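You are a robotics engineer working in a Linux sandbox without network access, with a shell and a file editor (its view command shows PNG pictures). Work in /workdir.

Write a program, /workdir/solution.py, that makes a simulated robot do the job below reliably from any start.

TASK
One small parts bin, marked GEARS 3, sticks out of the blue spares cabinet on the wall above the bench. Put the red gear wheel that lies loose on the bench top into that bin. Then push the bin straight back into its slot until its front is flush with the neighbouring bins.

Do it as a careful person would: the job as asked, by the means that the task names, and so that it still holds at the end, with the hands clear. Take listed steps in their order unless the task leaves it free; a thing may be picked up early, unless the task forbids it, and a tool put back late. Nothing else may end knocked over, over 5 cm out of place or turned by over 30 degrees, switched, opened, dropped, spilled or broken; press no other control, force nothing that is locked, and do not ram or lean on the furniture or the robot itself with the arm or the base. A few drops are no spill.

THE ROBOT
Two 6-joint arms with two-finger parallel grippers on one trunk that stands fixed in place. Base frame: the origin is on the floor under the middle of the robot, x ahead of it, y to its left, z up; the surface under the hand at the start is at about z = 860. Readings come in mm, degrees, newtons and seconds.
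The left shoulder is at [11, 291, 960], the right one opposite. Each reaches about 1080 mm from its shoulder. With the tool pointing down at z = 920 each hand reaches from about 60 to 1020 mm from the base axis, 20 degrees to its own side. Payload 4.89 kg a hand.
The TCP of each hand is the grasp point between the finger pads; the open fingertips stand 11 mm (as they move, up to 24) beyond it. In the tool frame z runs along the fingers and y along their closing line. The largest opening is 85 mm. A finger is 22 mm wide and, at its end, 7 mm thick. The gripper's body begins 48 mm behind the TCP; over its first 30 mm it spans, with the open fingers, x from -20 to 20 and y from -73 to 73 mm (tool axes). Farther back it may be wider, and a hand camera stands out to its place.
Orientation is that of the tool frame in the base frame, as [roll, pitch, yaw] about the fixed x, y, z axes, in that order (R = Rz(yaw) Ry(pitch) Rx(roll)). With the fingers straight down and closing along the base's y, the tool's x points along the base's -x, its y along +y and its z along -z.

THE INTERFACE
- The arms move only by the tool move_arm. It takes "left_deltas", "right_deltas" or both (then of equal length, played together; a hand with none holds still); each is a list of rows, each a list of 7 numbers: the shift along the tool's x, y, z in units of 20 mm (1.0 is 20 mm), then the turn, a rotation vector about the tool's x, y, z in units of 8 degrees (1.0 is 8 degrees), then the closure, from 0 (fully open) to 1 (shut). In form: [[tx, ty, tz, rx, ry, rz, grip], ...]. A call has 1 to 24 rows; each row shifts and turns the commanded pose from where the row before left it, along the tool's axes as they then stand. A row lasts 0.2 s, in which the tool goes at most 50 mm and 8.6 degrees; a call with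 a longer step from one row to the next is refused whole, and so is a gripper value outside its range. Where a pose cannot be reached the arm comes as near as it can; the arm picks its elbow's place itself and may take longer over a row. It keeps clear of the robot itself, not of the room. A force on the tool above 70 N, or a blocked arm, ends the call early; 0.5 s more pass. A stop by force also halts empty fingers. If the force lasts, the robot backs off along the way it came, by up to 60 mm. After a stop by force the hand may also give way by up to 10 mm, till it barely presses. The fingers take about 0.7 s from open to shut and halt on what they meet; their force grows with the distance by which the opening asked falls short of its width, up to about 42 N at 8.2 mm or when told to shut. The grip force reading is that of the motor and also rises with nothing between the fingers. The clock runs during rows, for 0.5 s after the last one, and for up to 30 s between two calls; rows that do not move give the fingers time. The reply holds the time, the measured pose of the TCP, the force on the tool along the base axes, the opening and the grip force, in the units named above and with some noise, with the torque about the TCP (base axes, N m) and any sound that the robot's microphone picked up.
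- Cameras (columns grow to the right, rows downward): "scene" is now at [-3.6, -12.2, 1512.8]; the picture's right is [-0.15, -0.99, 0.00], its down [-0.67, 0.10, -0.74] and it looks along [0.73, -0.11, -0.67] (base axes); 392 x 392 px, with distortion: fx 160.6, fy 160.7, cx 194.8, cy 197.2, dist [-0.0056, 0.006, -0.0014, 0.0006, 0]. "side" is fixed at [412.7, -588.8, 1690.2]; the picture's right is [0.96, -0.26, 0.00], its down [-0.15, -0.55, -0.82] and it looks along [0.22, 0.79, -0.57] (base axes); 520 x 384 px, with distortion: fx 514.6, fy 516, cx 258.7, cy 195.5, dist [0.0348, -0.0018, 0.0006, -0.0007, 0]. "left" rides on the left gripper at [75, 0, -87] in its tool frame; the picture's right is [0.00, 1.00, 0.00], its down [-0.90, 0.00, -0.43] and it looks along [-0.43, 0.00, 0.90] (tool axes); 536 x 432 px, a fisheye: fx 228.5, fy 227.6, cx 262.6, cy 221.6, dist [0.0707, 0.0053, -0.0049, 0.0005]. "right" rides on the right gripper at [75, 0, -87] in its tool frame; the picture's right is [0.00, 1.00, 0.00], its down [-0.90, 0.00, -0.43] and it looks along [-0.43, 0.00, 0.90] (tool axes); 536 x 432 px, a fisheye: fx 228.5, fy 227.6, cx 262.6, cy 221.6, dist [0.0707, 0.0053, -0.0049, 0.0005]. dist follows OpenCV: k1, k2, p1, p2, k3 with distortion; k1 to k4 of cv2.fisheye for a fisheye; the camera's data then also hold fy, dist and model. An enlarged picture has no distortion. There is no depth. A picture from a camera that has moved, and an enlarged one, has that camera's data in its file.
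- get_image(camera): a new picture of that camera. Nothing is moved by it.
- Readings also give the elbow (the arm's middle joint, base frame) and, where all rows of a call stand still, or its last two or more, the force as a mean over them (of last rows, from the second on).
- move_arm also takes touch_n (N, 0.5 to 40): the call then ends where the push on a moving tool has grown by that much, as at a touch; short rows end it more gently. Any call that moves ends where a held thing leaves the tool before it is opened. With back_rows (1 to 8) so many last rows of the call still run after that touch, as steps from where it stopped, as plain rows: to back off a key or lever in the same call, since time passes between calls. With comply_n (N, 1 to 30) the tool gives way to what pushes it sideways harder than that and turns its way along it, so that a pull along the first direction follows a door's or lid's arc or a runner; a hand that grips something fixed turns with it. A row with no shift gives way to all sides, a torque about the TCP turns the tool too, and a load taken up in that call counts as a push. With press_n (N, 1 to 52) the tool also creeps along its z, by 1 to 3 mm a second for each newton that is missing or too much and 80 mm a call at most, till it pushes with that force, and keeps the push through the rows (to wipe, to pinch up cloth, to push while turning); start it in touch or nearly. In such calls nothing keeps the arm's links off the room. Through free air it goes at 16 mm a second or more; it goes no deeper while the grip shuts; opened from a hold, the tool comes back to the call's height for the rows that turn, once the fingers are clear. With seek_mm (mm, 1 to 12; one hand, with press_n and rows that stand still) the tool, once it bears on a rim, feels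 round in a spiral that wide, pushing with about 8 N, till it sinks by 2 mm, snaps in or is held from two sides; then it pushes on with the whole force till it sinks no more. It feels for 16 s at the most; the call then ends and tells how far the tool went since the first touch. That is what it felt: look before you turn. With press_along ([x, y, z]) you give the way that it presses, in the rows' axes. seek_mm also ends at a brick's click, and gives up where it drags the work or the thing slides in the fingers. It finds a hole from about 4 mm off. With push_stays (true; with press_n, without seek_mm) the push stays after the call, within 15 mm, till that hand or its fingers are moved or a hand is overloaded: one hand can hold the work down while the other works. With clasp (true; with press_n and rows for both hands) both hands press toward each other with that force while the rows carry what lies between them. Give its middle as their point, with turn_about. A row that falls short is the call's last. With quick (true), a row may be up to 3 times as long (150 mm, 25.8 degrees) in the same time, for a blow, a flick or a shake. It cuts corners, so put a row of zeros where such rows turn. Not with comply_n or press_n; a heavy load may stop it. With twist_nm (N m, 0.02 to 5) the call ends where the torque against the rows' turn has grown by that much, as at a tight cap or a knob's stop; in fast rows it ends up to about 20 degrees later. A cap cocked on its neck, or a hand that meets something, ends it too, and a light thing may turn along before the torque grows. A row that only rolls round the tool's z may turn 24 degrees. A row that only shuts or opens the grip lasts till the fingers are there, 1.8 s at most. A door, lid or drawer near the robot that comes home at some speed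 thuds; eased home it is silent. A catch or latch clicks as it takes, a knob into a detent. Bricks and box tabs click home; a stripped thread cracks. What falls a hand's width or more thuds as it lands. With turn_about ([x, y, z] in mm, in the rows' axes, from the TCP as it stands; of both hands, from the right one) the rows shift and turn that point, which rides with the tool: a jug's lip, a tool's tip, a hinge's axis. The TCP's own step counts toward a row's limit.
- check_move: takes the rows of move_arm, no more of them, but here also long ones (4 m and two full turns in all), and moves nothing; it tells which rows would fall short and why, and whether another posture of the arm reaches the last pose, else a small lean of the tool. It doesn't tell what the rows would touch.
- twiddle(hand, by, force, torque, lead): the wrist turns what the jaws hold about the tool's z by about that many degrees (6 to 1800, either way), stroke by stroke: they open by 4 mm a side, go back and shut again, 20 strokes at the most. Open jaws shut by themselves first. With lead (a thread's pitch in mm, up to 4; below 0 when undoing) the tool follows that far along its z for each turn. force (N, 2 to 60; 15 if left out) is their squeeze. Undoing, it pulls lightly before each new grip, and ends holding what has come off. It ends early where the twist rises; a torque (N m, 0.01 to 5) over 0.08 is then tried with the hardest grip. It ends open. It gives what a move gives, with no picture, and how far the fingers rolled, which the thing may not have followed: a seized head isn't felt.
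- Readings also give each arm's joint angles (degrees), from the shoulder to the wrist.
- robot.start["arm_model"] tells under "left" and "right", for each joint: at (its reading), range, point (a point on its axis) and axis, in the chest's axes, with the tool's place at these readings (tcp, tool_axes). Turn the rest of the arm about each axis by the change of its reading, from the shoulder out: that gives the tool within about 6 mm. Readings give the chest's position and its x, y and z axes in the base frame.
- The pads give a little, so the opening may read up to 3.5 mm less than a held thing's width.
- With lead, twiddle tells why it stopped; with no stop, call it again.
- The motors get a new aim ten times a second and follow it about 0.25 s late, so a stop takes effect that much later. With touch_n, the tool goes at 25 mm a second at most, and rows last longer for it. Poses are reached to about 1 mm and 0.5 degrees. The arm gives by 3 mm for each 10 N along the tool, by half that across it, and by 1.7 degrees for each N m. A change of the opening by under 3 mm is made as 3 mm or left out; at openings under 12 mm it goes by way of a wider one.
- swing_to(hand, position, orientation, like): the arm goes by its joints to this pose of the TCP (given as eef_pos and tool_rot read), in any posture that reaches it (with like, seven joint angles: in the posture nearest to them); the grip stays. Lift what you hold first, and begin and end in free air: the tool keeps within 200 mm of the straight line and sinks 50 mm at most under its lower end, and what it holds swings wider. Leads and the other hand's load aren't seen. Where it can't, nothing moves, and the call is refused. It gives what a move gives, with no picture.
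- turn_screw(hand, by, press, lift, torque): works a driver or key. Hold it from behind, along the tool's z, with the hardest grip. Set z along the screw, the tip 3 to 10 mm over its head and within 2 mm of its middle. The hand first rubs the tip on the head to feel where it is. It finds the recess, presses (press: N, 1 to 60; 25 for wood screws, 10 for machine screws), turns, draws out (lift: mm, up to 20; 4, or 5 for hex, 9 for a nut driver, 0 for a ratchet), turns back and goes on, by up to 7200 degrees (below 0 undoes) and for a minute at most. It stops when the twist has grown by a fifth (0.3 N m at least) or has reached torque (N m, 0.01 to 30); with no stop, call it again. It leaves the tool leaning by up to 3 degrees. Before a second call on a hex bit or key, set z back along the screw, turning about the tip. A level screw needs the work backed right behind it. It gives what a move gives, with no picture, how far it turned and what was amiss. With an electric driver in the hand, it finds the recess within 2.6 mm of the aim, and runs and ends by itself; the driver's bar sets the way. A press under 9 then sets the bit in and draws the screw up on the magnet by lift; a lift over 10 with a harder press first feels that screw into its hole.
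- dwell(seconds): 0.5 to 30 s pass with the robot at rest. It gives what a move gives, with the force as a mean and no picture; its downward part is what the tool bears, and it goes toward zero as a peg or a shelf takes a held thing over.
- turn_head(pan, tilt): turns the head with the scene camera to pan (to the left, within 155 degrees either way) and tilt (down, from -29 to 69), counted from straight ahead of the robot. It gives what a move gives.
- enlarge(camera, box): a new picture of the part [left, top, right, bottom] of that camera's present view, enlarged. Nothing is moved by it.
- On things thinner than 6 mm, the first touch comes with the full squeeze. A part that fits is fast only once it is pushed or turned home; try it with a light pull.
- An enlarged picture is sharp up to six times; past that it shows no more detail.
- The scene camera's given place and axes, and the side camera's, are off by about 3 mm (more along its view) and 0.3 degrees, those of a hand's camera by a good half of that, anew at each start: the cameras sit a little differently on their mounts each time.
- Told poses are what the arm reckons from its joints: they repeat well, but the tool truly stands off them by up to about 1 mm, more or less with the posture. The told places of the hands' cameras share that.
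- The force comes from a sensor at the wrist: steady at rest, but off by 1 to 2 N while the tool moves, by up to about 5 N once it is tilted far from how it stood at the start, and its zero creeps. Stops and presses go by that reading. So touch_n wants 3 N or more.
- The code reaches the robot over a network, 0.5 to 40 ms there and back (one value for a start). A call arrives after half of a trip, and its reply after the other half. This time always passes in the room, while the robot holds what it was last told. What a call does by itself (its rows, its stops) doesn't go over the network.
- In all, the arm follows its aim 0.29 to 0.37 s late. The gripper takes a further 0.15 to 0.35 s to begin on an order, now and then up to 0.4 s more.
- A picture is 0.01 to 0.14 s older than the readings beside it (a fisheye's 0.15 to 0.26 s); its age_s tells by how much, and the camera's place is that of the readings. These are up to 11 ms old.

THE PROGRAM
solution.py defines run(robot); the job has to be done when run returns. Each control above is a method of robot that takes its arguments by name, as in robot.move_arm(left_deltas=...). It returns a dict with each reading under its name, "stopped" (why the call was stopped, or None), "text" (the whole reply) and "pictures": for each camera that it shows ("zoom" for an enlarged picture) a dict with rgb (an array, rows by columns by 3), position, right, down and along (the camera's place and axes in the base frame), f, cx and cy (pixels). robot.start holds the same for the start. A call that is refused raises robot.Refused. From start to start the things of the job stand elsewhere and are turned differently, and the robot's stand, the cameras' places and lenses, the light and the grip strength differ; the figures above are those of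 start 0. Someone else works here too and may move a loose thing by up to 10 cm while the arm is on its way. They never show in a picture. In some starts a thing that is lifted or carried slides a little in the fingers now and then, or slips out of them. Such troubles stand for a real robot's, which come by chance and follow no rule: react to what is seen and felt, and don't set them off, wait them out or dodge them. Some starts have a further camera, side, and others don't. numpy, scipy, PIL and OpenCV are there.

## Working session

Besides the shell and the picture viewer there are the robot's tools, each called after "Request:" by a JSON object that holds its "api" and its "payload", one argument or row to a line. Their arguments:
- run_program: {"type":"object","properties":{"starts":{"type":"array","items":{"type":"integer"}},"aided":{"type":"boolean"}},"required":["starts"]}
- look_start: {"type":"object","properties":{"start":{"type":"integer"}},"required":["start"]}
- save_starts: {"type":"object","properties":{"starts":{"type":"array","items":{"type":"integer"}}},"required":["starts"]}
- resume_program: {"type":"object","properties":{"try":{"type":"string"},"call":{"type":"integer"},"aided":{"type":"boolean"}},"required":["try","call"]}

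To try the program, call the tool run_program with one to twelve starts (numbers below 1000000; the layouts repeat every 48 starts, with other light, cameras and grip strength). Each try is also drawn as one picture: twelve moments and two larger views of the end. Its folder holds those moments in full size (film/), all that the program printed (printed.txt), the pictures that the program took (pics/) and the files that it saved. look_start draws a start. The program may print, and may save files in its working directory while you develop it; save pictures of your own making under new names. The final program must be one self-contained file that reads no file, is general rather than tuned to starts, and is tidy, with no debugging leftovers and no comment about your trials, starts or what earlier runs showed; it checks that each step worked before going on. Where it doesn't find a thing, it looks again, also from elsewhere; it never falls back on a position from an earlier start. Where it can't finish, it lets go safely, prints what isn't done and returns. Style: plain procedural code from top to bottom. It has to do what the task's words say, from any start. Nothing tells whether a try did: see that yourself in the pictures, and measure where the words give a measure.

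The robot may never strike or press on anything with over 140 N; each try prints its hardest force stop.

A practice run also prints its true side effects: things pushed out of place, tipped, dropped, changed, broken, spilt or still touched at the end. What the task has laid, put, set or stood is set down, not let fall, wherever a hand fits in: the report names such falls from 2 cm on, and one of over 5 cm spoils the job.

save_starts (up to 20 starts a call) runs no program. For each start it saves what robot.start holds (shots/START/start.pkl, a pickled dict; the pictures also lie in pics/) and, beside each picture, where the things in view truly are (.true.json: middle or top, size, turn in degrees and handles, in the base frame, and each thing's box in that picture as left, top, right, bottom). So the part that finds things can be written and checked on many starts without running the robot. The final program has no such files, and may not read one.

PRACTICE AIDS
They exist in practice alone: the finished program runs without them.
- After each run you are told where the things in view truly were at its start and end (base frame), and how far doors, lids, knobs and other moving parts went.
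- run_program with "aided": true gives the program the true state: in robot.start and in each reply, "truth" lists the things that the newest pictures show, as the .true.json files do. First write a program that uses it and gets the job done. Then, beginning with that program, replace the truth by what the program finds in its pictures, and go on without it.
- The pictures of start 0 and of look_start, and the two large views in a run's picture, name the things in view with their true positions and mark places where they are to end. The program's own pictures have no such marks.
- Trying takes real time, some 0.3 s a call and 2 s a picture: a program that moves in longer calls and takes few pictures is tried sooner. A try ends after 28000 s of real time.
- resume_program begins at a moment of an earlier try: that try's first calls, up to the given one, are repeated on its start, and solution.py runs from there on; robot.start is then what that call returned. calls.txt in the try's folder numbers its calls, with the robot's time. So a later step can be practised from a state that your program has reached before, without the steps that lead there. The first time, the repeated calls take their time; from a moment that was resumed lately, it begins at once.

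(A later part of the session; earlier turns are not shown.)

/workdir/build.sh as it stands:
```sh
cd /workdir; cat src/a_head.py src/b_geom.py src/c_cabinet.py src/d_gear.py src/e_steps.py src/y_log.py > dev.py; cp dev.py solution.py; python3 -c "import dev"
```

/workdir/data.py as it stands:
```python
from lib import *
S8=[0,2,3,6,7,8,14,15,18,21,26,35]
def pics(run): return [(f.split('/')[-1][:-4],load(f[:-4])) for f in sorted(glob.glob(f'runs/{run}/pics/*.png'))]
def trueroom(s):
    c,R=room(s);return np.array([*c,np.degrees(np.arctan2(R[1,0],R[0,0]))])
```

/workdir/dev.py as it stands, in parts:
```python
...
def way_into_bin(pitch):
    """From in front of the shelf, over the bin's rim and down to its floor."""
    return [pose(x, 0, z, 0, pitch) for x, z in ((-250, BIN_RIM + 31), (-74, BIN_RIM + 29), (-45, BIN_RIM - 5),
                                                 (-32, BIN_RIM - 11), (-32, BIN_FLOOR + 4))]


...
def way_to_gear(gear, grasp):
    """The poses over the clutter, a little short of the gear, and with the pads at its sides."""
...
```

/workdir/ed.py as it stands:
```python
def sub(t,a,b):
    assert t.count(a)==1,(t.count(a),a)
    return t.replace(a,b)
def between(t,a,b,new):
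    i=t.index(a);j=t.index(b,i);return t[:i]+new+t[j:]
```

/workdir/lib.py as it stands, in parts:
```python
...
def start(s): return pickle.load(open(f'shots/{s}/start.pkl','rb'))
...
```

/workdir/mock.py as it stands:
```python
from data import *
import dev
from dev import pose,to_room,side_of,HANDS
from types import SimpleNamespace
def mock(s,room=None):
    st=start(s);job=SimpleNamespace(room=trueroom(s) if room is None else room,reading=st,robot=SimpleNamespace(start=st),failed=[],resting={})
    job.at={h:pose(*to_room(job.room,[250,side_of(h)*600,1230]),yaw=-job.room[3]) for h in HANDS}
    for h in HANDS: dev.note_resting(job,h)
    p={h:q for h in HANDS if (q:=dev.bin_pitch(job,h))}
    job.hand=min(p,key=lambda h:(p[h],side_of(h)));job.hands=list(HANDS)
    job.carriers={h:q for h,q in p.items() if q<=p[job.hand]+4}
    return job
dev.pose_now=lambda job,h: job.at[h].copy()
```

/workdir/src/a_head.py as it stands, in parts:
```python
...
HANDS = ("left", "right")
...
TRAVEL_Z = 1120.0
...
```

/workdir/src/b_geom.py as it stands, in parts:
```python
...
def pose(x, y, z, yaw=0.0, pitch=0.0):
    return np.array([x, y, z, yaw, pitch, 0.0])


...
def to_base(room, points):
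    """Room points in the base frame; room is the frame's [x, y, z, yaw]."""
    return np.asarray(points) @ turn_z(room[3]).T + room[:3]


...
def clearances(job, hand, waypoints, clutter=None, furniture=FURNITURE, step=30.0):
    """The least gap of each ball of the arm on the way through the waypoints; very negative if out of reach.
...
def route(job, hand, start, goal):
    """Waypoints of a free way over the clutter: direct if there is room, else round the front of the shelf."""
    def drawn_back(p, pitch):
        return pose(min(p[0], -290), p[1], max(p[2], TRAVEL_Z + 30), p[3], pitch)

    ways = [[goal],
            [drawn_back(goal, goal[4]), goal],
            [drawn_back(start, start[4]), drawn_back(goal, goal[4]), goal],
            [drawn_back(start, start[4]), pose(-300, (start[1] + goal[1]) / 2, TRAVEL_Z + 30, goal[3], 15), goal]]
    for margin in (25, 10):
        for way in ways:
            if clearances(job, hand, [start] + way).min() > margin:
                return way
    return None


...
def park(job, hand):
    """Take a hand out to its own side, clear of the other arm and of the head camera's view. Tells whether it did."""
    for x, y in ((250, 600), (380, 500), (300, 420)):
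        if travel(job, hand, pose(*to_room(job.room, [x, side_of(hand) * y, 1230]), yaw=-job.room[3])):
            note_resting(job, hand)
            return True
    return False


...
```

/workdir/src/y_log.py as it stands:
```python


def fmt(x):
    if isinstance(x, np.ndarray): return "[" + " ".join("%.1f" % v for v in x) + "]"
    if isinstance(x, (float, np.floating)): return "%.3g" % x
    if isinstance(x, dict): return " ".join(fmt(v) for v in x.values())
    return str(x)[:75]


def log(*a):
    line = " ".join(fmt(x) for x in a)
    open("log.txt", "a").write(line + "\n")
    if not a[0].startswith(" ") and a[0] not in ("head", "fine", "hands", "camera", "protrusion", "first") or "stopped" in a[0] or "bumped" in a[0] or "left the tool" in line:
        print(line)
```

```bash
cd /workdir; python3 - <<'E'
from ed import *
b=open('src/b_geom.py').read()
b=sub(b,"((250, 600), (380, 500), (300, 420))","((400, 600), (380, 500), (300, 420))")
b=between(b,"    ways = [[goal],","    for margin in",'''    middle = (start + goal) / 2
    ways = [[goal],
            [drawn_back(goal, goal[4]), goal],
            [drawn_back(start, start[4]), drawn_back(goal, goal[4]), goal]]
    ways += [[drawn_back(start, start[4]), pose(x, y, TRAVEL_Z + 30, yaw), drawn_back(goal, goal[4]), goal]
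             for x in (-310, -400) for y in (middle[1], goal[1], start[1]) for yaw in (middle[3], goal[3], start[3])]
''')
b=b.replace("def drawn_back(p, pitch):","def drawn_back(p):").replace("p[3], pitch)\n\n    middle","p[3], p[4])\n\n    middle").replace("drawn_back(goal, goal[4])","drawn_back(goal)").replace("drawn_back(start, start[4])","drawn_back(start)")
b=sub(b,'''    ways = [[goal],
            [drawn_back(goal), goal],
            [drawn_back(start), drawn_back(goal), goal]]''','''    ways = [[goal], [drawn_back(goal), goal], [drawn_back(start), drawn_back(goal), goal]]''')
b=sub(b,'''    for margin in (25, 10):
        for way in ways:
            if clearances(job, hand, [start] + way).min() > margin:
                return way
''','''    at_start, at_goal = (clearances(job, hand, [end, end]).min() for end in (start, goal))
    for margin in (25, 10) if at_goal > 10 else ():
        for way in ways:
            if clearances(job, hand, [start] + way).min() > min(margin, at_start - 3, at_goal - 3):
                return way
''')
open('src/b_geom.py','w').write(b)
E
sed -i 's/job.at={h:pose(\*to_room(job.room,\[250,side_of(h)\*600,1230\]),yaw=-job.room\[3\]) for h in HANDS}/job.at={h:real(job,h) for h in HANDS}/; s/^def mock/real=dev.pose_now\ndef mock/; s/^    p={h:q/    assert all(dev.park(job,h) for h in HANDS)\n    p={h:q/' mock.py
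cat >> mock.py <<'E'
def _move(job,h,t,step=30,**k): job.at[h]=t.copy()
dev.move=_move
E
sh build.sh; cat > t_route.py <<'E'
from mock import *
import time
rng=np.random.default_rng(0)
for s in (0,2,3,4,6,7,8,10,25):
    job=mock(s);n=ok1=ok2=0;t=time.time();bad=[]
    for k in range(250):
        h=rng.choice(list(job.carriers));p=rng.choice([-20,-10,0,0,0,10,20,30]);g=SimpleNamespace(hand=h,yaw=rng.integers(-13,14)*15,pitch=p,slant=rng.choice([0,p]))
        top=dev.way_to_gear(np.array([rng.uniform(-500,-200),rng.uniform(-440,180),864]),g)[0]
        if dev.clearances(job,h,[top,top]).min()<12: continue
        n+=1;a=dev.route(job,h,job.at[h],top) is not None;b=dev.route(job,h,top,dev.way_into_bin(job.carriers[h])[0]) is not None
        ok1+=a;ok2+=b
        if not(a and b): bad.append((str(h)[0],top.round().astype(int).tolist()[:5]))
    print(s,[(dev.to_base(job.room,job.at[h][:3]).round()[:2].tolist(),int(dev.clearances(job,h,[job.at[h]]*2).min())) for h in HANDS],n,ok1,ok2,round(time.time()-t,1),bad[:2])
E
python3 t_route.py
```

```text
0 [([400.0, 600.0], 61), ([400.0, -600.0], 61)] 157 157 157 0.7 []
2 [([400.0, 600.0], 82), ([400.0, -600.0], 82)] 131 131 131 0.6 []
3 [([400.0, 600.0], 82), ([400.0, -600.0], 42)] 175 175 174 0.7 [('l', [-273, 168, 1120, -105, 0])]
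4 [([400.0, 600.0], 82), ([400.0, -600.0], 82)] 150 150 150 0.7 []
6 [([400.0, 600.0], 60), ([400.0, -600.0], 61)] 153 153 153 0.7 []
7 [([400.0, 600.0], 82), ([380.0, -500.0], 33)] 166 166 166 0.7 []
8 [([400.0, 600.0], 82), ([400.0, -600.0], 82)] 165 165 165 0.6 []
10 [([400.0, 600.0], 82), ([400.0, -600.0], 82)] 168 168 168 0.7 []
25 [([400.0, 600.0], 82), ([400.0, -600.0], 82)] 137 137 137 0.6 []
```

```bash
cd /workdir && ls && cat build.sh && wc -l src/* && cat src/a_head.py src/b_geom.py
```

```text
build.sh
data.py
dev.py
ed.py
head.py
lib.py
mock.py
mont.py
my
pics
rep.py
runs
shots
solution.py
src
start0
summ.py
t_col.py
t_map.py
t_plan.py
t_r.py
t_route.py
cd /workdir; cat src/a_head.py src/b_geom.py src/c_cabinet.py src/d_gear.py src/e_steps.py src/y_log.py > dev.py; cp dev.py solution.py; python3 -c "import dev"
   74 src/a_head.py
  262 src/b_geom.py
   80 src/c_cabinet.py
  106 src/d_gear.py
  357 src/e_steps.py
   14 src/y_log.py
   16 src/z_30.py
   24 src/z_collect.py
  933 total
"""Put the loose red gear wheel into the GEARS 3 bin, then push the bin flush.

Everything is planned in the room frame, which is found from the cabinet's blue grid: its origin is on the
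floor under the middle of the cabinet's front, x points into the wall, y to the left and z up.
A pose is [x, y, z, yaw, pitch, roll] of the fingertips in that frame (mm, degrees). With all angles zero the
fingers point down and close along y; pitch swings the fingertips forward, away from the hand's camera.
"""
from types import SimpleNamespace

import cv2
import numpy as np
from scipy import ndimage, optimize
from scipy.spatial.distance import cdist
from scipy.spatial.transform import Rotation

# The furniture, in the room frame.
BENCH_Z = 860.0
CLUTTER_TOP = 1075.0
BAR_X = 5.5
BAR_Y = 92.0 * np.arange(-2.5, 3)
BAR_Z = 1076.5 + 56.0 * np.arange(5)
LABEL_Z = 1170.0
BIN_FLOOR, BIN_RIM = 1141.0, 1181.0
SURROUNDINGS = np.array([
    [[-146, -425, 1398], [150, 2500, 1800]],    # shelf with what stands on it
    [[-100, -355, 1275], [150, -320, 1400]],    # shelf bracket
    [[70, -3000, 0], [500, 3000, 2500]],        # wall with its trunking
], float)
FURNITURE = np.vstack([SURROUNDINGS, [
    [[-22, -235, 1075], [150, 235, 1307]],      # cabinet with its pull tabs
    [[-122, -43, 1135], [0, 43, 1183]],         # the open bin
]])
UNKNOWN_ROOM = np.array([3000.0, 0.0, 0.0, 0.0])
VOXEL = 5.0
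BENCH_LOW = np.array([-495.0, -440.0, BENCH_Z + 5])
BENCH_HIGH = np.array([70.0, 700.0, CLUTTER_TOP])

# The robot.
HANDS = ("left", "right")
DOWN = np.diag([-1.0, 1.0, -1.0])
UPPER_ARM, FOREARM, WRIST_SIDE, WRIST_LINK, TOOL_LENGTH = 425.0, 392.0, 134.0, 100.0, 242.0
TIP = 23.5                                      # fingertips beyond the TCP when they hold the gear
FINGER_WIDTH, PAD_THICKNESS, PAD_ROOT = 22.0, 5.5, -13.0
CAMERA_FROM_TIPS = np.array([75.0, 0.0, -87.0 - TIP])
HEAD_RADIUS = 110.0
# Balls (x, y, z, radius; tool frame) over the hand, opened for picking, and over its camera's line of sight.
# Each has a twin at -y.
HALF_HAND = np.array([
    [5, 28, 13, 8], [-5, 28, 13, 8], [5, 29, 0, 9], [-5, 29, 0, 9], [5, 30, -14, 10], [-5, 30, -14, 10],
    [0, 42, -29, 13], [0, 48, -45, 14], [0, 53, -61, 14], [0, 56, -76, 14], [0, 22, -35, 18], [0, 20, -60, 22],
    [0, 25, -85, 22], [24, 10, -115, 15], [-24, 10, -115, 15], [10, 24, -115, 15], [-10, 24, -115, 15],
    [-44, 12, -97, 16], [-44, 12, -115, 16], [81, 4, -102, 20], [55, 1, -118, 12],
    [15, 1, -8, 11], [30, 1, -37, 9], [45, 1, -65, 7],
    [0, 1, -145, 41], [0, 1, -175, 43], [0, 1, -210, 41], [0, 1, -242, 42], [0, 1, -278, 45]], float)
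HAND_BALLS = np.vstack([HALF_HAND, HALF_HAND * [1, -1, 1, 1]])

# The job.
GEAR_TEETH = 12
GEAR_THICKNESS = 8.0
GEAR_SPAN = 29.1                                # longest extent of the gear's outline, seen from anywhere
WIDE, PICK_OPENING, RELEASE_OPENING, PUSH_OPENING = 85.0, 42.0, 30.0, 46.0
TRAVEL_Z = 1120.0
PUSH_Z, PUSH_PITCH = 1150.0, 60.0
CABINET_VIEW = np.array([-240.0, 0, 1290, 0, 60, 0])
BIN_VIEW = np.array([-50.0, 0, 1245, 0, 62, 0])
# Views (x, y, yaw, pitch) of the hand's camera: over the bench for searching, and round the gear for mapping.
SEARCH_VIEWS = ((-420, -130, 0, 0), (-260, -120, 70, 0), (-420, 180, 0, 0), (-260, 220, -70, 0), (-420, -340, 0, 0),
                (-260, -340, 70, 0), (-560, 0, 0, 0), (-300, 20, 0, 35), (-300, -250, 0, 35), (-420, 420, 0, 0))
INNER_RING = ((130, -150, 80, 0), (-80, -180, 0, 0), (-190, 0, 0, 0), (-80, 180, 0, 0), (130, 150, -80, 0), (0, 0, 0, 0))
OUTER_RING = ((0, -270, 75, 30), (-200, -170, 35, 30), (-200, 170, -35, 30), (0, 270, -75, 30))


class Trouble(Exception):
    """A step cannot be done, and the job has to end."""


# ---------------------------------------------------------------- frames and arm geometry

def pose(x, y, z, yaw=0.0, pitch=0.0):
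    return np.array([x, y, z, yaw, pitch, 0.0])


def turn_z(degrees):
    return Rotation.from_euler("z", degrees, degrees=True).as_matrix()


def to_base(room, points):
    """Room points in the base frame; room is the frame's [x, y, z, yaw]."""
    return np.asarray(points) @ turn_z(room[3]).T + room[:3]


def to_room(room, points):
    return (np.asarray(points) - room[:3]) @ turn_z(room[3])


def tool_axes(poses):
    return Rotation.from_euler("ZYX", poses[..., 3:] * [1, -1, 1], degrees=True).as_matrix() @ DOWN


def tool_frames(room, poses):
    """TCP positions and tool axes of these poses, in the base frame."""
    axes = turn_z(room[3]) @ tool_axes(poses)
    return to_base(room, poses[:, :3]) - TIP * axes[:, :, 2], axes


def side_of(hand):
    return 1.0 if hand == "left" else -1.0


def other_hand(hand):
    return "right" if hand == "left" else "left"


def axes_now(job, hand):
    return Rotation.from_euler("xyz", job.reading[hand + "_tool_rot"], degrees=True).as_matrix()


def pose_now(job, hand):
    """The measured pose, with its yaw counted on the turn that the wrist joint is really on."""
    axes = axes_now(job, hand)
    tip = to_room(job.room, job.reading[hand + "_eef_pos"] + TIP * axes[:, 2])
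    yaw, pitch, roll = Rotation.from_matrix(axes @ DOWN).as_euler("ZYX", degrees=True)
    joints = job.reading[hand + "_joint angles"]
    yaw += 360 * round((side_of(hand) * (joints[6] - joints[0]) - yaw) / 360)
    return np.array([*tip, yaw - job.room[3], -pitch, roll])


def trace(waypoints, step=30.0, turn=7.0):
    """Poses on the straight lines through the waypoints, at most step mm and turn degrees apart."""
    poses = [waypoints[0][None]]
    for a, b in zip(waypoints, waypoints[1:]):
        count = max(1, np.linalg.norm(b[:3] - a[:3]) / step, np.abs(b[3:] - a[3:]).sum() / turn)
        poses.append(np.linspace(a, b, int(np.ceil(count)) + 1)[1:])
    return np.vstack(poses)


def arm_balls(job, hand, poses):
    """Elbow-up inverse kinematics: (in reach or not, centres in the room frame, radii) of balls over the arm."""
    def dot(a, b):
        return (a * b).sum(-1, keepdims=True)

    tcp, axes = tool_frames(job.room, poses)
    foot = np.add(job.reading["chest position"], job.robot.start["arm_model"][hand]["point"][0])
    mirror = np.array([1.0, -side_of(hand), 1.0])
    up = np.array([0.0, 0.0, 1.0])
    tool_x, tool_z = axes[:, :, 0] * mirror, axes[:, :, 2] * mirror
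    wrist = (tcp - foot) * mirror - TOOL_LENGTH * tool_z
    spread = np.maximum(np.hypot(wrist[:, 0], wrist[:, 1]), WRIST_SIDE)
    heading = np.arctan2(wrist[:, 1], wrist[:, 0]) - np.arcsin(WRIST_SIDE / spread)
    ahead = np.stack([np.cos(heading), np.sin(heading), 0 * heading], -1)
    across = np.cross(up, ahead)
    link = np.cross(tool_z, across)
    link /= np.linalg.norm(link, axis=1, keepdims=True) + 1e-9
    inner = wrist - WRIST_LINK * link
    out, high = dot(inner, ahead), dot(inner, up)
    bend = np.arccos(np.clip((out ** 2 + high ** 2 - UPPER_ARM ** 2 - FOREARM ** 2) / (2 * UPPER_ARM * FOREARM), -1, 1))
    lift = np.arctan2(out, high) - np.arctan2(FOREARM * np.sin(bend), UPPER_ARM + FOREARM * np.cos(bend))
    roll = np.arctan2(dot(link, np.cross(tool_z, tool_x)), -dot(link, tool_x))[:, 0]
    usual_roll = heading + side_of(hand) * np.radians(poses[:, 3] + job.room[3])
    roll += 2 * np.pi * np.round((usual_roll - roll) / (2 * np.pi))
    in_reach = ((np.abs(np.degrees(bend[:, 0]) - 85) < 69) & (np.abs(np.degrees(roll)) < 168)
                & (np.abs(dot(tool_z, across)[:, 0]) < 0.93) & (spread > 220))

    elbow = UPPER_ARM * (np.sin(lift) * ahead + np.cos(lift) * up)
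    forearm_end = inner - WRIST_SIDE * across
    links = [(inner + t * link, 44) for t in (50, 0, -30)] + [(inner - t * across, 46) for t in (50, 100, 150)]
    links += [(elbow + t * (forearm_end - elbow), 48) for t in np.linspace(0.15, 0.88, 6)]
    links += [(elbow, 70), (elbow + 70 * across, 65)]
    links += [(t * elbow + WRIST_SIDE * across, 70) for t in np.linspace(0, 1, 5)]
    arm = np.stack([centre for centre, _ in links], 1) * mirror + foot
    gripper = tcp[:, None] + np.einsum("nij,bj->nbi", axes, HAND_BALLS[:, :3])
    radii = np.concatenate([HAND_BALLS[:, 3], [radius for _, radius in links]])
    return in_reach, to_room(job.room, np.concatenate([gripper, arm], 1)), radii


def note_resting(job, hand):
    """Note the space that this arm takes up while the other one works."""
    _, centres, radii = arm_balls(job, hand, pose_now(job, hand)[None])
    job.resting[hand] = to_base(job.room, centres[0]), radii


def box_distance(points, low, high):
    return np.linalg.norm(np.maximum(np.maximum(low - points, points - high), 0), axis=-1)


def clearances(job, hand, waypoints, clutter=None, furniture=FURNITURE, step=30.0):
    """The least gap of each ball of the arm on the way through the waypoints; very negative if out of reach.

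    Without a map of the clutter, all the space just over the bench counts as taken.
    """
    in_reach, centres, radii = arm_balls(job, hand, trace(waypoints, step, 15.0)[1:])
    if not in_reach.all():
        return np.full(len(radii), -999.0)
    gaps = box_distance(centres, BENCH_LOW, BENCH_HIGH)
    if clutter is not None:
        cells = np.moveaxis((centres - BENCH_LOW) / VOXEL, -1, 0)
        mapped = ndimage.map_coordinates(clutter, cells, order=1, mode="nearest")
        gaps = np.where(gaps > 0, np.hypot(gaps, np.maximum(mapped, 0)), mapped)
    for low, high in furniture:
        gaps = np.minimum(gaps, box_distance(centres, low, high))
    post = to_room(job.room, np.zeros(3))[:2]
    gaps = np.minimum(gaps, np.linalg.norm(centres[..., :2] - post, axis=-1) - HEAD_RADIUS)
    resting, resting_radii = job.resting[other_hand(hand)]
    apart = cdist(centres.reshape(-1, 3), to_room(job.room, resting)) - resting_radii
    return np.minimum(gaps, apart.min(1).reshape(gaps.shape)).min(0) - radii


# ---------------------------------------------------------------- moving

def play(job, hand, rows, **options):
    """Play rows of shifts and turns at the hand's present grip. Tells why it was stopped, or None."""
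    grip = 1 - job.opening[hand] / WIDE
    rows = [[*map(float, row), grip] for row in rows]
    for first in range(0, len(rows), 24):
        job.reading = job.robot.move_arm(**{hand + "_deltas": rows[first:first + 24]}, **options)
        if job.reading["stopped"]:
            break
    return job.reading["stopped"]


def move(job, hand, target, step=30.0, **options):
    """Go straight to a pose, step mm a row. Tells why it was stopped, or None."""
    tcp, axes = tool_frames(job.room, trace([pose_now(job, hand), target], step))
    back = axes[:-1].transpose(0, 2, 1)
    shifts = np.einsum("nij,nj->ni", back, np.diff(tcp, axis=0)) / 20
    turns = Rotation.from_matrix(back @ axes[1:]).as_rotvec(degrees=True) / 8
    return play(job, hand, np.vstack([np.hstack([shifts, turns]), np.zeros((2, 6))]), **options)


def set_opening(job, hand, opening):
    job.opening[hand] = opening
    play(job, hand, np.zeros((3, 6)))


def route(job, hand, start, goal):
    """Waypoints of a free way over the clutter: direct if there is room, else round the front of the shelf."""
    def drawn_back(p):
        return pose(min(p[0], -290), p[1], max(p[2], TRAVEL_Z + 30), p[3], p[4])

    middle = (start + goal) / 2
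    ways = [[goal], [drawn_back(goal), goal], [drawn_back(start), drawn_back(goal), goal]]
    ways += [[drawn_back(start), pose(x, y, TRAVEL_Z + 30, yaw), drawn_back(goal), goal]
             for x in (-310, -400) for y in (middle[1], goal[1], start[1]) for yaw in (middle[3], goal[3], start[3])]
    at_start, at_goal = (clearances(job, hand, [end, end]).min() for end in (start, goal))
    for margin in (25, 10) if at_goal > 10 else ():
        for way in ways:
            if clearances(job, hand, [start] + way).min() > min(margin, at_start - 3, at_goal - 3):
                return way
    return None


def travel(job, hand, goal):
    """Go to a pose through free air. Tells whether the hand got there."""
    way = route(job, hand, pose_now(job, hand), goal)
    if way is None or any(move(job, hand, waypoint) for waypoint in way):
        return False
    return np.abs(pose_now(job, hand) - goal).max() < 5


def park(job, hand):
    """Take a hand out to its own side, clear of the other arm and of the head camera's view. Tells whether it did."""
    for x, y in ((400, 600), (380, 500), (300, 420)):
        if travel(job, hand, pose(*to_room(job.room, [x, side_of(hand) * y, 1230]), yaw=-job.room[3])):
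            note_resting(job, hand)
            return True
    return False


# ---------------------------------------------------------------- pictures

def project(picture, points):
    """Pixel columns and rows of points in the base frame."""
    offset = np.asarray(points) - picture["position"]
    x, y, z = offset @ picture["right"], offset @ picture["down"], offset @ picture["along"]
    k = picture.get("dist", np.zeros(5))
    if picture.get("model") == "fisheye":
        radius = np.hypot(x, y) + 1e-9
        angle = np.minimum(np.arctan2(radius, z), 1.5)
        scale = angle * np.polyval([*k[::-1], 1], angle ** 2) / radius
    else:
        z = np.maximum(z, 1.0)
        scale = np.polyval([k[1], k[0], 1], np.minimum((x * x + y * y) / (z * z), 4)) / z
    return np.stack([picture["cx"] + picture["f"] * scale * x,
                     picture["cy"] + picture.get("fy", picture["f"]) * scale * y], -1)


def sight_lines(picture, pixels):
    """Unit directions, in the base frame, in which these pixels look."""
    lens = np.array([[picture["f"], 0, picture["cx"]], [0, picture.get("fy", picture["f"]), picture["cy"]], [0, 0, 1]])
    undistort = cv2.fisheye.undistortPoints if picture.get("model") == "fisheye" else cv2.undistortPoints
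    flat = undistort(np.array(pixels, float).reshape(-1, 1, 2), lens, np.array(picture.get("dist", np.zeros(5))))[:, 0]
    lines = flat @ np.array([picture["right"], picture["down"]]) + picture["along"]
    return lines / np.linalg.norm(lines, axis=1, keepdims=True)


def sample(image, pixels):
    """Values of a one-channel image at pixel positions; zero outside it."""
    return ndimage.map_coordinates(image, [pixels[..., 1], pixels[..., 0]], order=1)


def corrected(job, camera, picture):
    """The picture with its camera's place put right, if it is a hand's camera that has been checked."""
    if camera not in job.camera_error:
        return picture
    return {**picture, "position": picture["position"] - axes_now(job, camera) @ job.camera_error[camera]}


def photo(job, camera):
    return corrected(job, camera, job.robot.get_image(camera=camera)["pictures"][camera])


def enlarged(job, camera, middle, half):
    """An enlarged picture of the square round a pixel, moved inside the camera's view if need be."""
    rows, columns = job.robot.start["pictures"][camera]["rgb"].shape[:2]
    half = int(min(half, rows // 2 - 1))
    column, row = (int(np.clip(at, half, size - half - 1)) for at, size in zip(middle, (columns, rows)))
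    box = [column - half, row - half, column + half, row + half]
    return corrected(job, camera, job.robot.enlarge(camera=camera, box=box)["pictures"]["zoom"])


def check_camera(job, hand):
    """Measure how far off the told place of a hand's camera is, from where it sees the shut fingers' pale pads."""
    set_opening(job, hand, 0)
    view = photo(job, hand)
    set_opening(job, hand, WIDE)
    step, slack = 0.25, 32
    y, z = np.mgrid[-19:19.1:step, -32:8.1:step]
    flank = np.stack([FINGER_WIDTH / 2 + 0 * y, y, z], -1) @ axes_now(job, hand).T + job.reading[hand + "_eef_pos"]
    seen = sample(view["rgb"].min(2).astype(np.float32), project(view, flank))
    pads = ((np.abs(y) < PAD_THICKNESS) & (z > PAD_ROOT)).astype(np.float32)[slack:-slack, slack:-slack]
    _, match, _, (along, across) = cv2.minMaxLoc(cv2.matchTemplate(seen, pads, cv2.TM_CCOEFF_NORMED))
    log("camera", hand, match, step * (across - slack), step * (along - slack))
    if match > 0.6:
        error = step * np.array([0, across - slack, along - slack])
        sight = np.array([FINGER_WIDTH / 2, 0, PAD_ROOT - TIP]) - CAMERA_FROM_TIPS
        job.camera_error[hand] = error - sight * (sight @ error) / (sight @ sight)
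```

```bash
cd /workdir && cat src/c_cabinet.py src/d_gear.py
```

```text
# ---------------------------------------------------------------- the cabinet

def blueness(picture, blur):
    red, green, blue = cv2.split(cv2.GaussianBlur(picture["rgb"].astype(np.float32), (0, 0), 0.6))
    return cv2.GaussianBlur(np.clip((blue - np.maximum(red, green)) / (blue + 25), -0.12, 0.35), (0, 0), blur)


def grid_points(per_cell):
    """Points on the cabinet's upright and level bars, each set with the way across its bars."""
    def along(bars):
        return (bars[:-1, None] + np.diff(bars)[:, None] * (np.arange(per_cell) + 1) / (per_cell + 1)).ravel()

    upright = np.array([[BAR_X, y, z] for y in BAR_Y for z in along(BAR_Z)])
    level = np.array([[BAR_X, y, z] for z in BAR_Z for y in along(BAR_Y)])
    return (upright, np.array([0, 1.0, 0])), (level, np.array([0, 0, 1.0]))


def grid_score(picture, blue, rooms, per_cell, aside):
    """For each room frame, by how much the bars are bluer than what lies to both sides of them."""
    cos, sin = np.cos(np.radians(rooms[:, 3:])), np.sin(np.radians(rooms[:, 3:]))

    def seen(points):
        x, y, z = points.T
        places = np.stack([cos * x - sin * y, sin * x + cos * y, z + 0 * cos], -1) + rooms[:, None, :3]
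        return sample(blue, project(picture, places))

    return sum((seen(bars) - np.maximum(seen(bars + aside * way), seen(bars - aside * way))).mean(1)
               for bars, way in grid_points(per_cell)) / 2


def fit_grid(picture, room, blurs, free_height):
    """Refine a room frame on ever sharper copies of the picture (blurs in mm). Gives it with its score."""
    scale = np.array([6.0, 6.0, 6.0 * free_height, 2.0])
    pixels_per_mm = picture["f"] / np.linalg.norm(to_base(room, [0, 0, BAR_Z[2]]) - picture["position"])
    for blur in blurs:
        blue = blueness(picture, blur * pixels_per_mm)
        best = optimize.minimize(lambda change: -grid_score(picture, blue, (room + change * scale)[None], 5, 14)[0],
                                 np.zeros(4), method="Nelder-Mead",
                                 options={"initial_simplex": np.eye(5, 4, -1), "xatol": 0.02, "fatol": 1e-5})
        room = room + best.x * scale
    return room, -best.fun


def search_grid(picture):
    """The room frame that best explains a head camera's picture, with its score."""
    rows, columns = picture["rgb"].shape[:2]
    blue = blueness(picture, 2.5)
    middles = np.mgrid[0:columns:4, 0:rows:4].reshape(2, -1).T
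    around = sample(blueness(picture, 25), middles)
    lines = sight_lines(picture, middles[around >= np.percentile(around, 85)])
    lines = lines[lines[:, 2] < -0.15]
    if len(lines) == 0:
        return None, 0.0
    spots = picture["position"] + lines * (BAR_Z[2] - picture["position"][2]) / lines[:, 2:]
    starts = []
    for yaw in range(-72, 73, 6):
        rooms = np.column_stack([spots[:, :2], 0 * spots[:, 0], np.degrees(np.arctan2(spots[:, 1], spots[:, 0])) + yaw])
        scores = grid_score(picture, blue, rooms, 1, 24)
        starts += [(scores[i], rooms[i]) for i in np.argsort(scores)[-4:]]
    starts.sort(key=lambda start: -start[0])
    return max((fit_grid(picture, room, (4, 2), False) for _, room in starts[:8]), key=lambda fit: fit[1])


def bin_protrusion(job, picture):
    """How far the bin's front stands before its neighbours', from where its label's GEARS matches theirs."""
    grey = cv2.GaussianBlur(picture["rgb"].astype(np.float32).mean(2), (0, 0), 0.8)

    def word(x, y, margin=0.0):
        across, high = np.meshgrid(y + np.arange(-17 - margin, 29 + margin, 0.5), LABEL_Z + np.arange(-5, 5.5, 0.5))
        points = to_base(job.room, np.stack([x + 0 * high, across, high], -1))
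        return sample(grey, project(picture, points))

    pitch = BAR_Y[1] - BAR_Y[0]
    depths = np.arange(-10, 125, 0.5)
    neighbours = word(0, pitch), word(0, -pitch)
    match = [np.mean([cv2.matchTemplate(word(-depth, 0, 4), neighbour, cv2.TM_CCOEFF_NORMED).max()
                      for neighbour in neighbours]) for depth in depths]
    return depths[np.argmax(match)], max(match)


# ---------------------------------------------------------------- the gear and what stands round it

def colour_ratios(picture):
    """Logarithms of red over green and of green over blue, which hardly change with the light's strength."""
    red, green, blue = cv2.split(cv2.GaussianBlur(picture["rgb"].astype(np.float32), (0, 0), 0.8) + 3)
    return np.log(red / green) * (red > 24), np.log(green / blue)


def red_mask(picture, least=0.75):
    redness, yellowness = colour_ratios(picture)
    return ((redness > least) & (yellowness < 0.5)).astype(np.uint8)


def toothedness(outline):
    """Depth of the gear's tooth pattern in a flat outline, as a share of its radius."""
    moments = cv2.moments(outline.astype(np.float32))
    middle = np.array([moments["m10"], moments["m01"]]) / moments["m00"]
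    spread, ways = np.linalg.eigh([[moments["mu20"], moments["mu11"]], [moments["mu11"], moments["mu02"]]])
    x, y = ((outline - middle) @ ways / np.sqrt(np.abs(spread))).T
    angles = np.linspace(-np.pi, np.pi, 180, endpoint=False)
    waves = np.abs(np.fft.rfft(np.interp(angles, np.arctan2(y, x), np.hypot(x, y), period=2 * np.pi)))
    return 2 * (waves[GEAR_TEETH] - waves[3:GEAR_TEETH - 2].max()) / waves[0]


def red_patches(job, picture, least=0.75):
    """Red patches of a picture, each placed at the distance at which it would be as large as the gear."""
    rows, columns = picture["rgb"].shape[:2]
    eye = to_room(job.room, picture["position"])
    patches = []
    for outline in cv2.findContours(red_mask(picture, least), cv2.RETR_EXTERNAL, cv2.CHAIN_APPROX_NONE)[0]:
        pixels = outline[:, 0]
        if cv2.contourArea(outline) < 6 or pixels.min() == 0 or (pixels.max(0) >= [columns - 1, rows - 1]).any():
            continue
        lines = sight_lines(picture, pixels) @ turn_z(job.room[3])
        frame = np.linalg.svd(lines, full_matrices=False)[2]
        flat = (1000 * lines @ frame[1:].T).astype(np.float32)
        hull = cv2.convexHull(flat)
        moments = cv2.moments(hull)
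        middle = np.array([moments["m10"], moments["m01"]]) / moments["m00"] / 1000
        line = frame[0] * np.sign(frame[0] @ lines[0]) + middle @ frame[1:]
        span = np.linalg.norm(hull - hull[:, 0], axis=-1).max() / 1000 + 0.5 / picture["f"]
        if line[2] > -0.2:
            continue
        reach, to_bench = GEAR_SPAN / span, (BENCH_Z + GEAR_THICKNESS / 2 - eye[2]) / line[2]
        patches.append(SimpleNamespace(
            pixel=pixels.mean(0), width=np.ptp(pixels, axis=0).max(), size=to_bench / reach,
            place=eye + line * (to_bench if 0.88 < to_bench / reach < 1.025 else reach), on_bench=eye + line * to_bench,
            solid=cv2.contourArea(flat) / moments["m00"], teeth=toothedness(flat)))
    return patches


def bare_wood(job, picture):
    """Two masks of the pixels that show bare wood: any, and that in the bench top's own tone."""
    redness, yellowness = colour_ratios(picture)
    x, y = np.mgrid[BENCH_LOW[0]:BENCH_HIGH[0]:15, BENCH_LOW[1]:BENCH_HIGH[1]:15]
    pixels = project(picture, to_base(job.room, np.stack([x, y, BENCH_Z + 0 * x], -1)))
    reds, yellows = sample(redness, pixels), sample(yellowness, pixels)
    wood = (reds > 0.12) & (reds < 0.55) & (yellows > 0.25) & (yellows < 0.85)
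    if wood.sum() < 100:
        return np.zeros((2, *redness.shape), np.float32)
    redness, yellowness = redness - np.median(reds[wood]), yellowness - np.median(yellows[wood])
    wood = (redness > -0.1) & (redness < 0.2) & (yellowness > -0.14) & (yellowness < 0.17)
    masks = (cv2.medianBlur(mask.astype(np.uint8), 3) for mask in (wood, wood & (redness + yellowness > -0.08)))
    return np.array([cv2.morphologyEx(mask, cv2.MORPH_OPEN, np.ones((5, 5), np.uint8)) for mask in masks], np.float32)


def silhouette(picture, points):
    """Mask of the pixels that voxels at these points of the base frame would cover."""
    mask = np.zeros(picture["rgb"].shape[:2], np.float32)
    columns, rows = np.clip(project(picture, points).round(), 0, np.array(mask.shape[::-1]) - 1).astype(int).T
    mask[rows, columns] = 1
    return cv2.dilate(mask, np.ones((5, 5), np.uint8))


def clutter_map(job, pictures, gear):
    """Signed distance to the things on the bench.

    Space is free where any picture shows bare wood through it; paler wood may be a board that lies there. Of the
    rest, that is taken which rises from the bench, or which in several pictures hides wood that nothing else hides.
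    """
    cells = np.stack(np.meshgrid(*(np.arange(low, high + 1, VOXEL) for low, high in zip(BENCH_LOW, BENCH_HIGH)),
                                 indexing="ij"), -1)
    unseen = (np.linalg.norm(cells[..., :2] - gear[:2], axis=-1) > GEAR_SPAN * 0.7) | (cells[..., 2] > gear[2] + 50)
    cells = to_base(job.room, cells)
    woods = [bare_wood(job, picture) for picture in pictures]
    for picture, (any_wood, bench_wood) in zip(pictures, woods):
        pixels, low = project(picture, cells[unseen]), cells[unseen][:, 2] < BENCH_Z + 18
        unseen[unseen] = np.where(low, sample(bench_wood, pixels), sample(any_wood, pixels)) < 0.9

    taken = ndimage.binary_opening(unseen, np.ones((2, 2, 1), bool))
    feet = ndimage.binary_opening(taken[:, :, 2:10].any(2), np.ones((4, 4), bool))
    taken[:, :, 10:] &= ndimage.binary_dilation(feet, iterations=5)[..., None]
    parts, _ = ndimage.label(taken)
    taken &= np.isin(parts, parts[:, :, :8])

    aloft = unseen & ~taken
    votes = 0
    for picture in pictures:
        due_wood = silhouette(picture, cells[:, :, 0].reshape(-1, 3)) * (1 - silhouette(picture, cells[taken]))
        votes += sample(due_wood * np.max(woods, (0, 1)), project(picture, cells[aloft]))
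    taken[aloft] = votes > 0.45 * len(pictures)
    parts, _ = ndimage.label(taken)
    taken &= np.bincount(parts.ravel())[parts] >= 15
    return VOXEL * (ndimage.distance_transform_edt(~taken) - ndimage.distance_transform_edt(taken))
```

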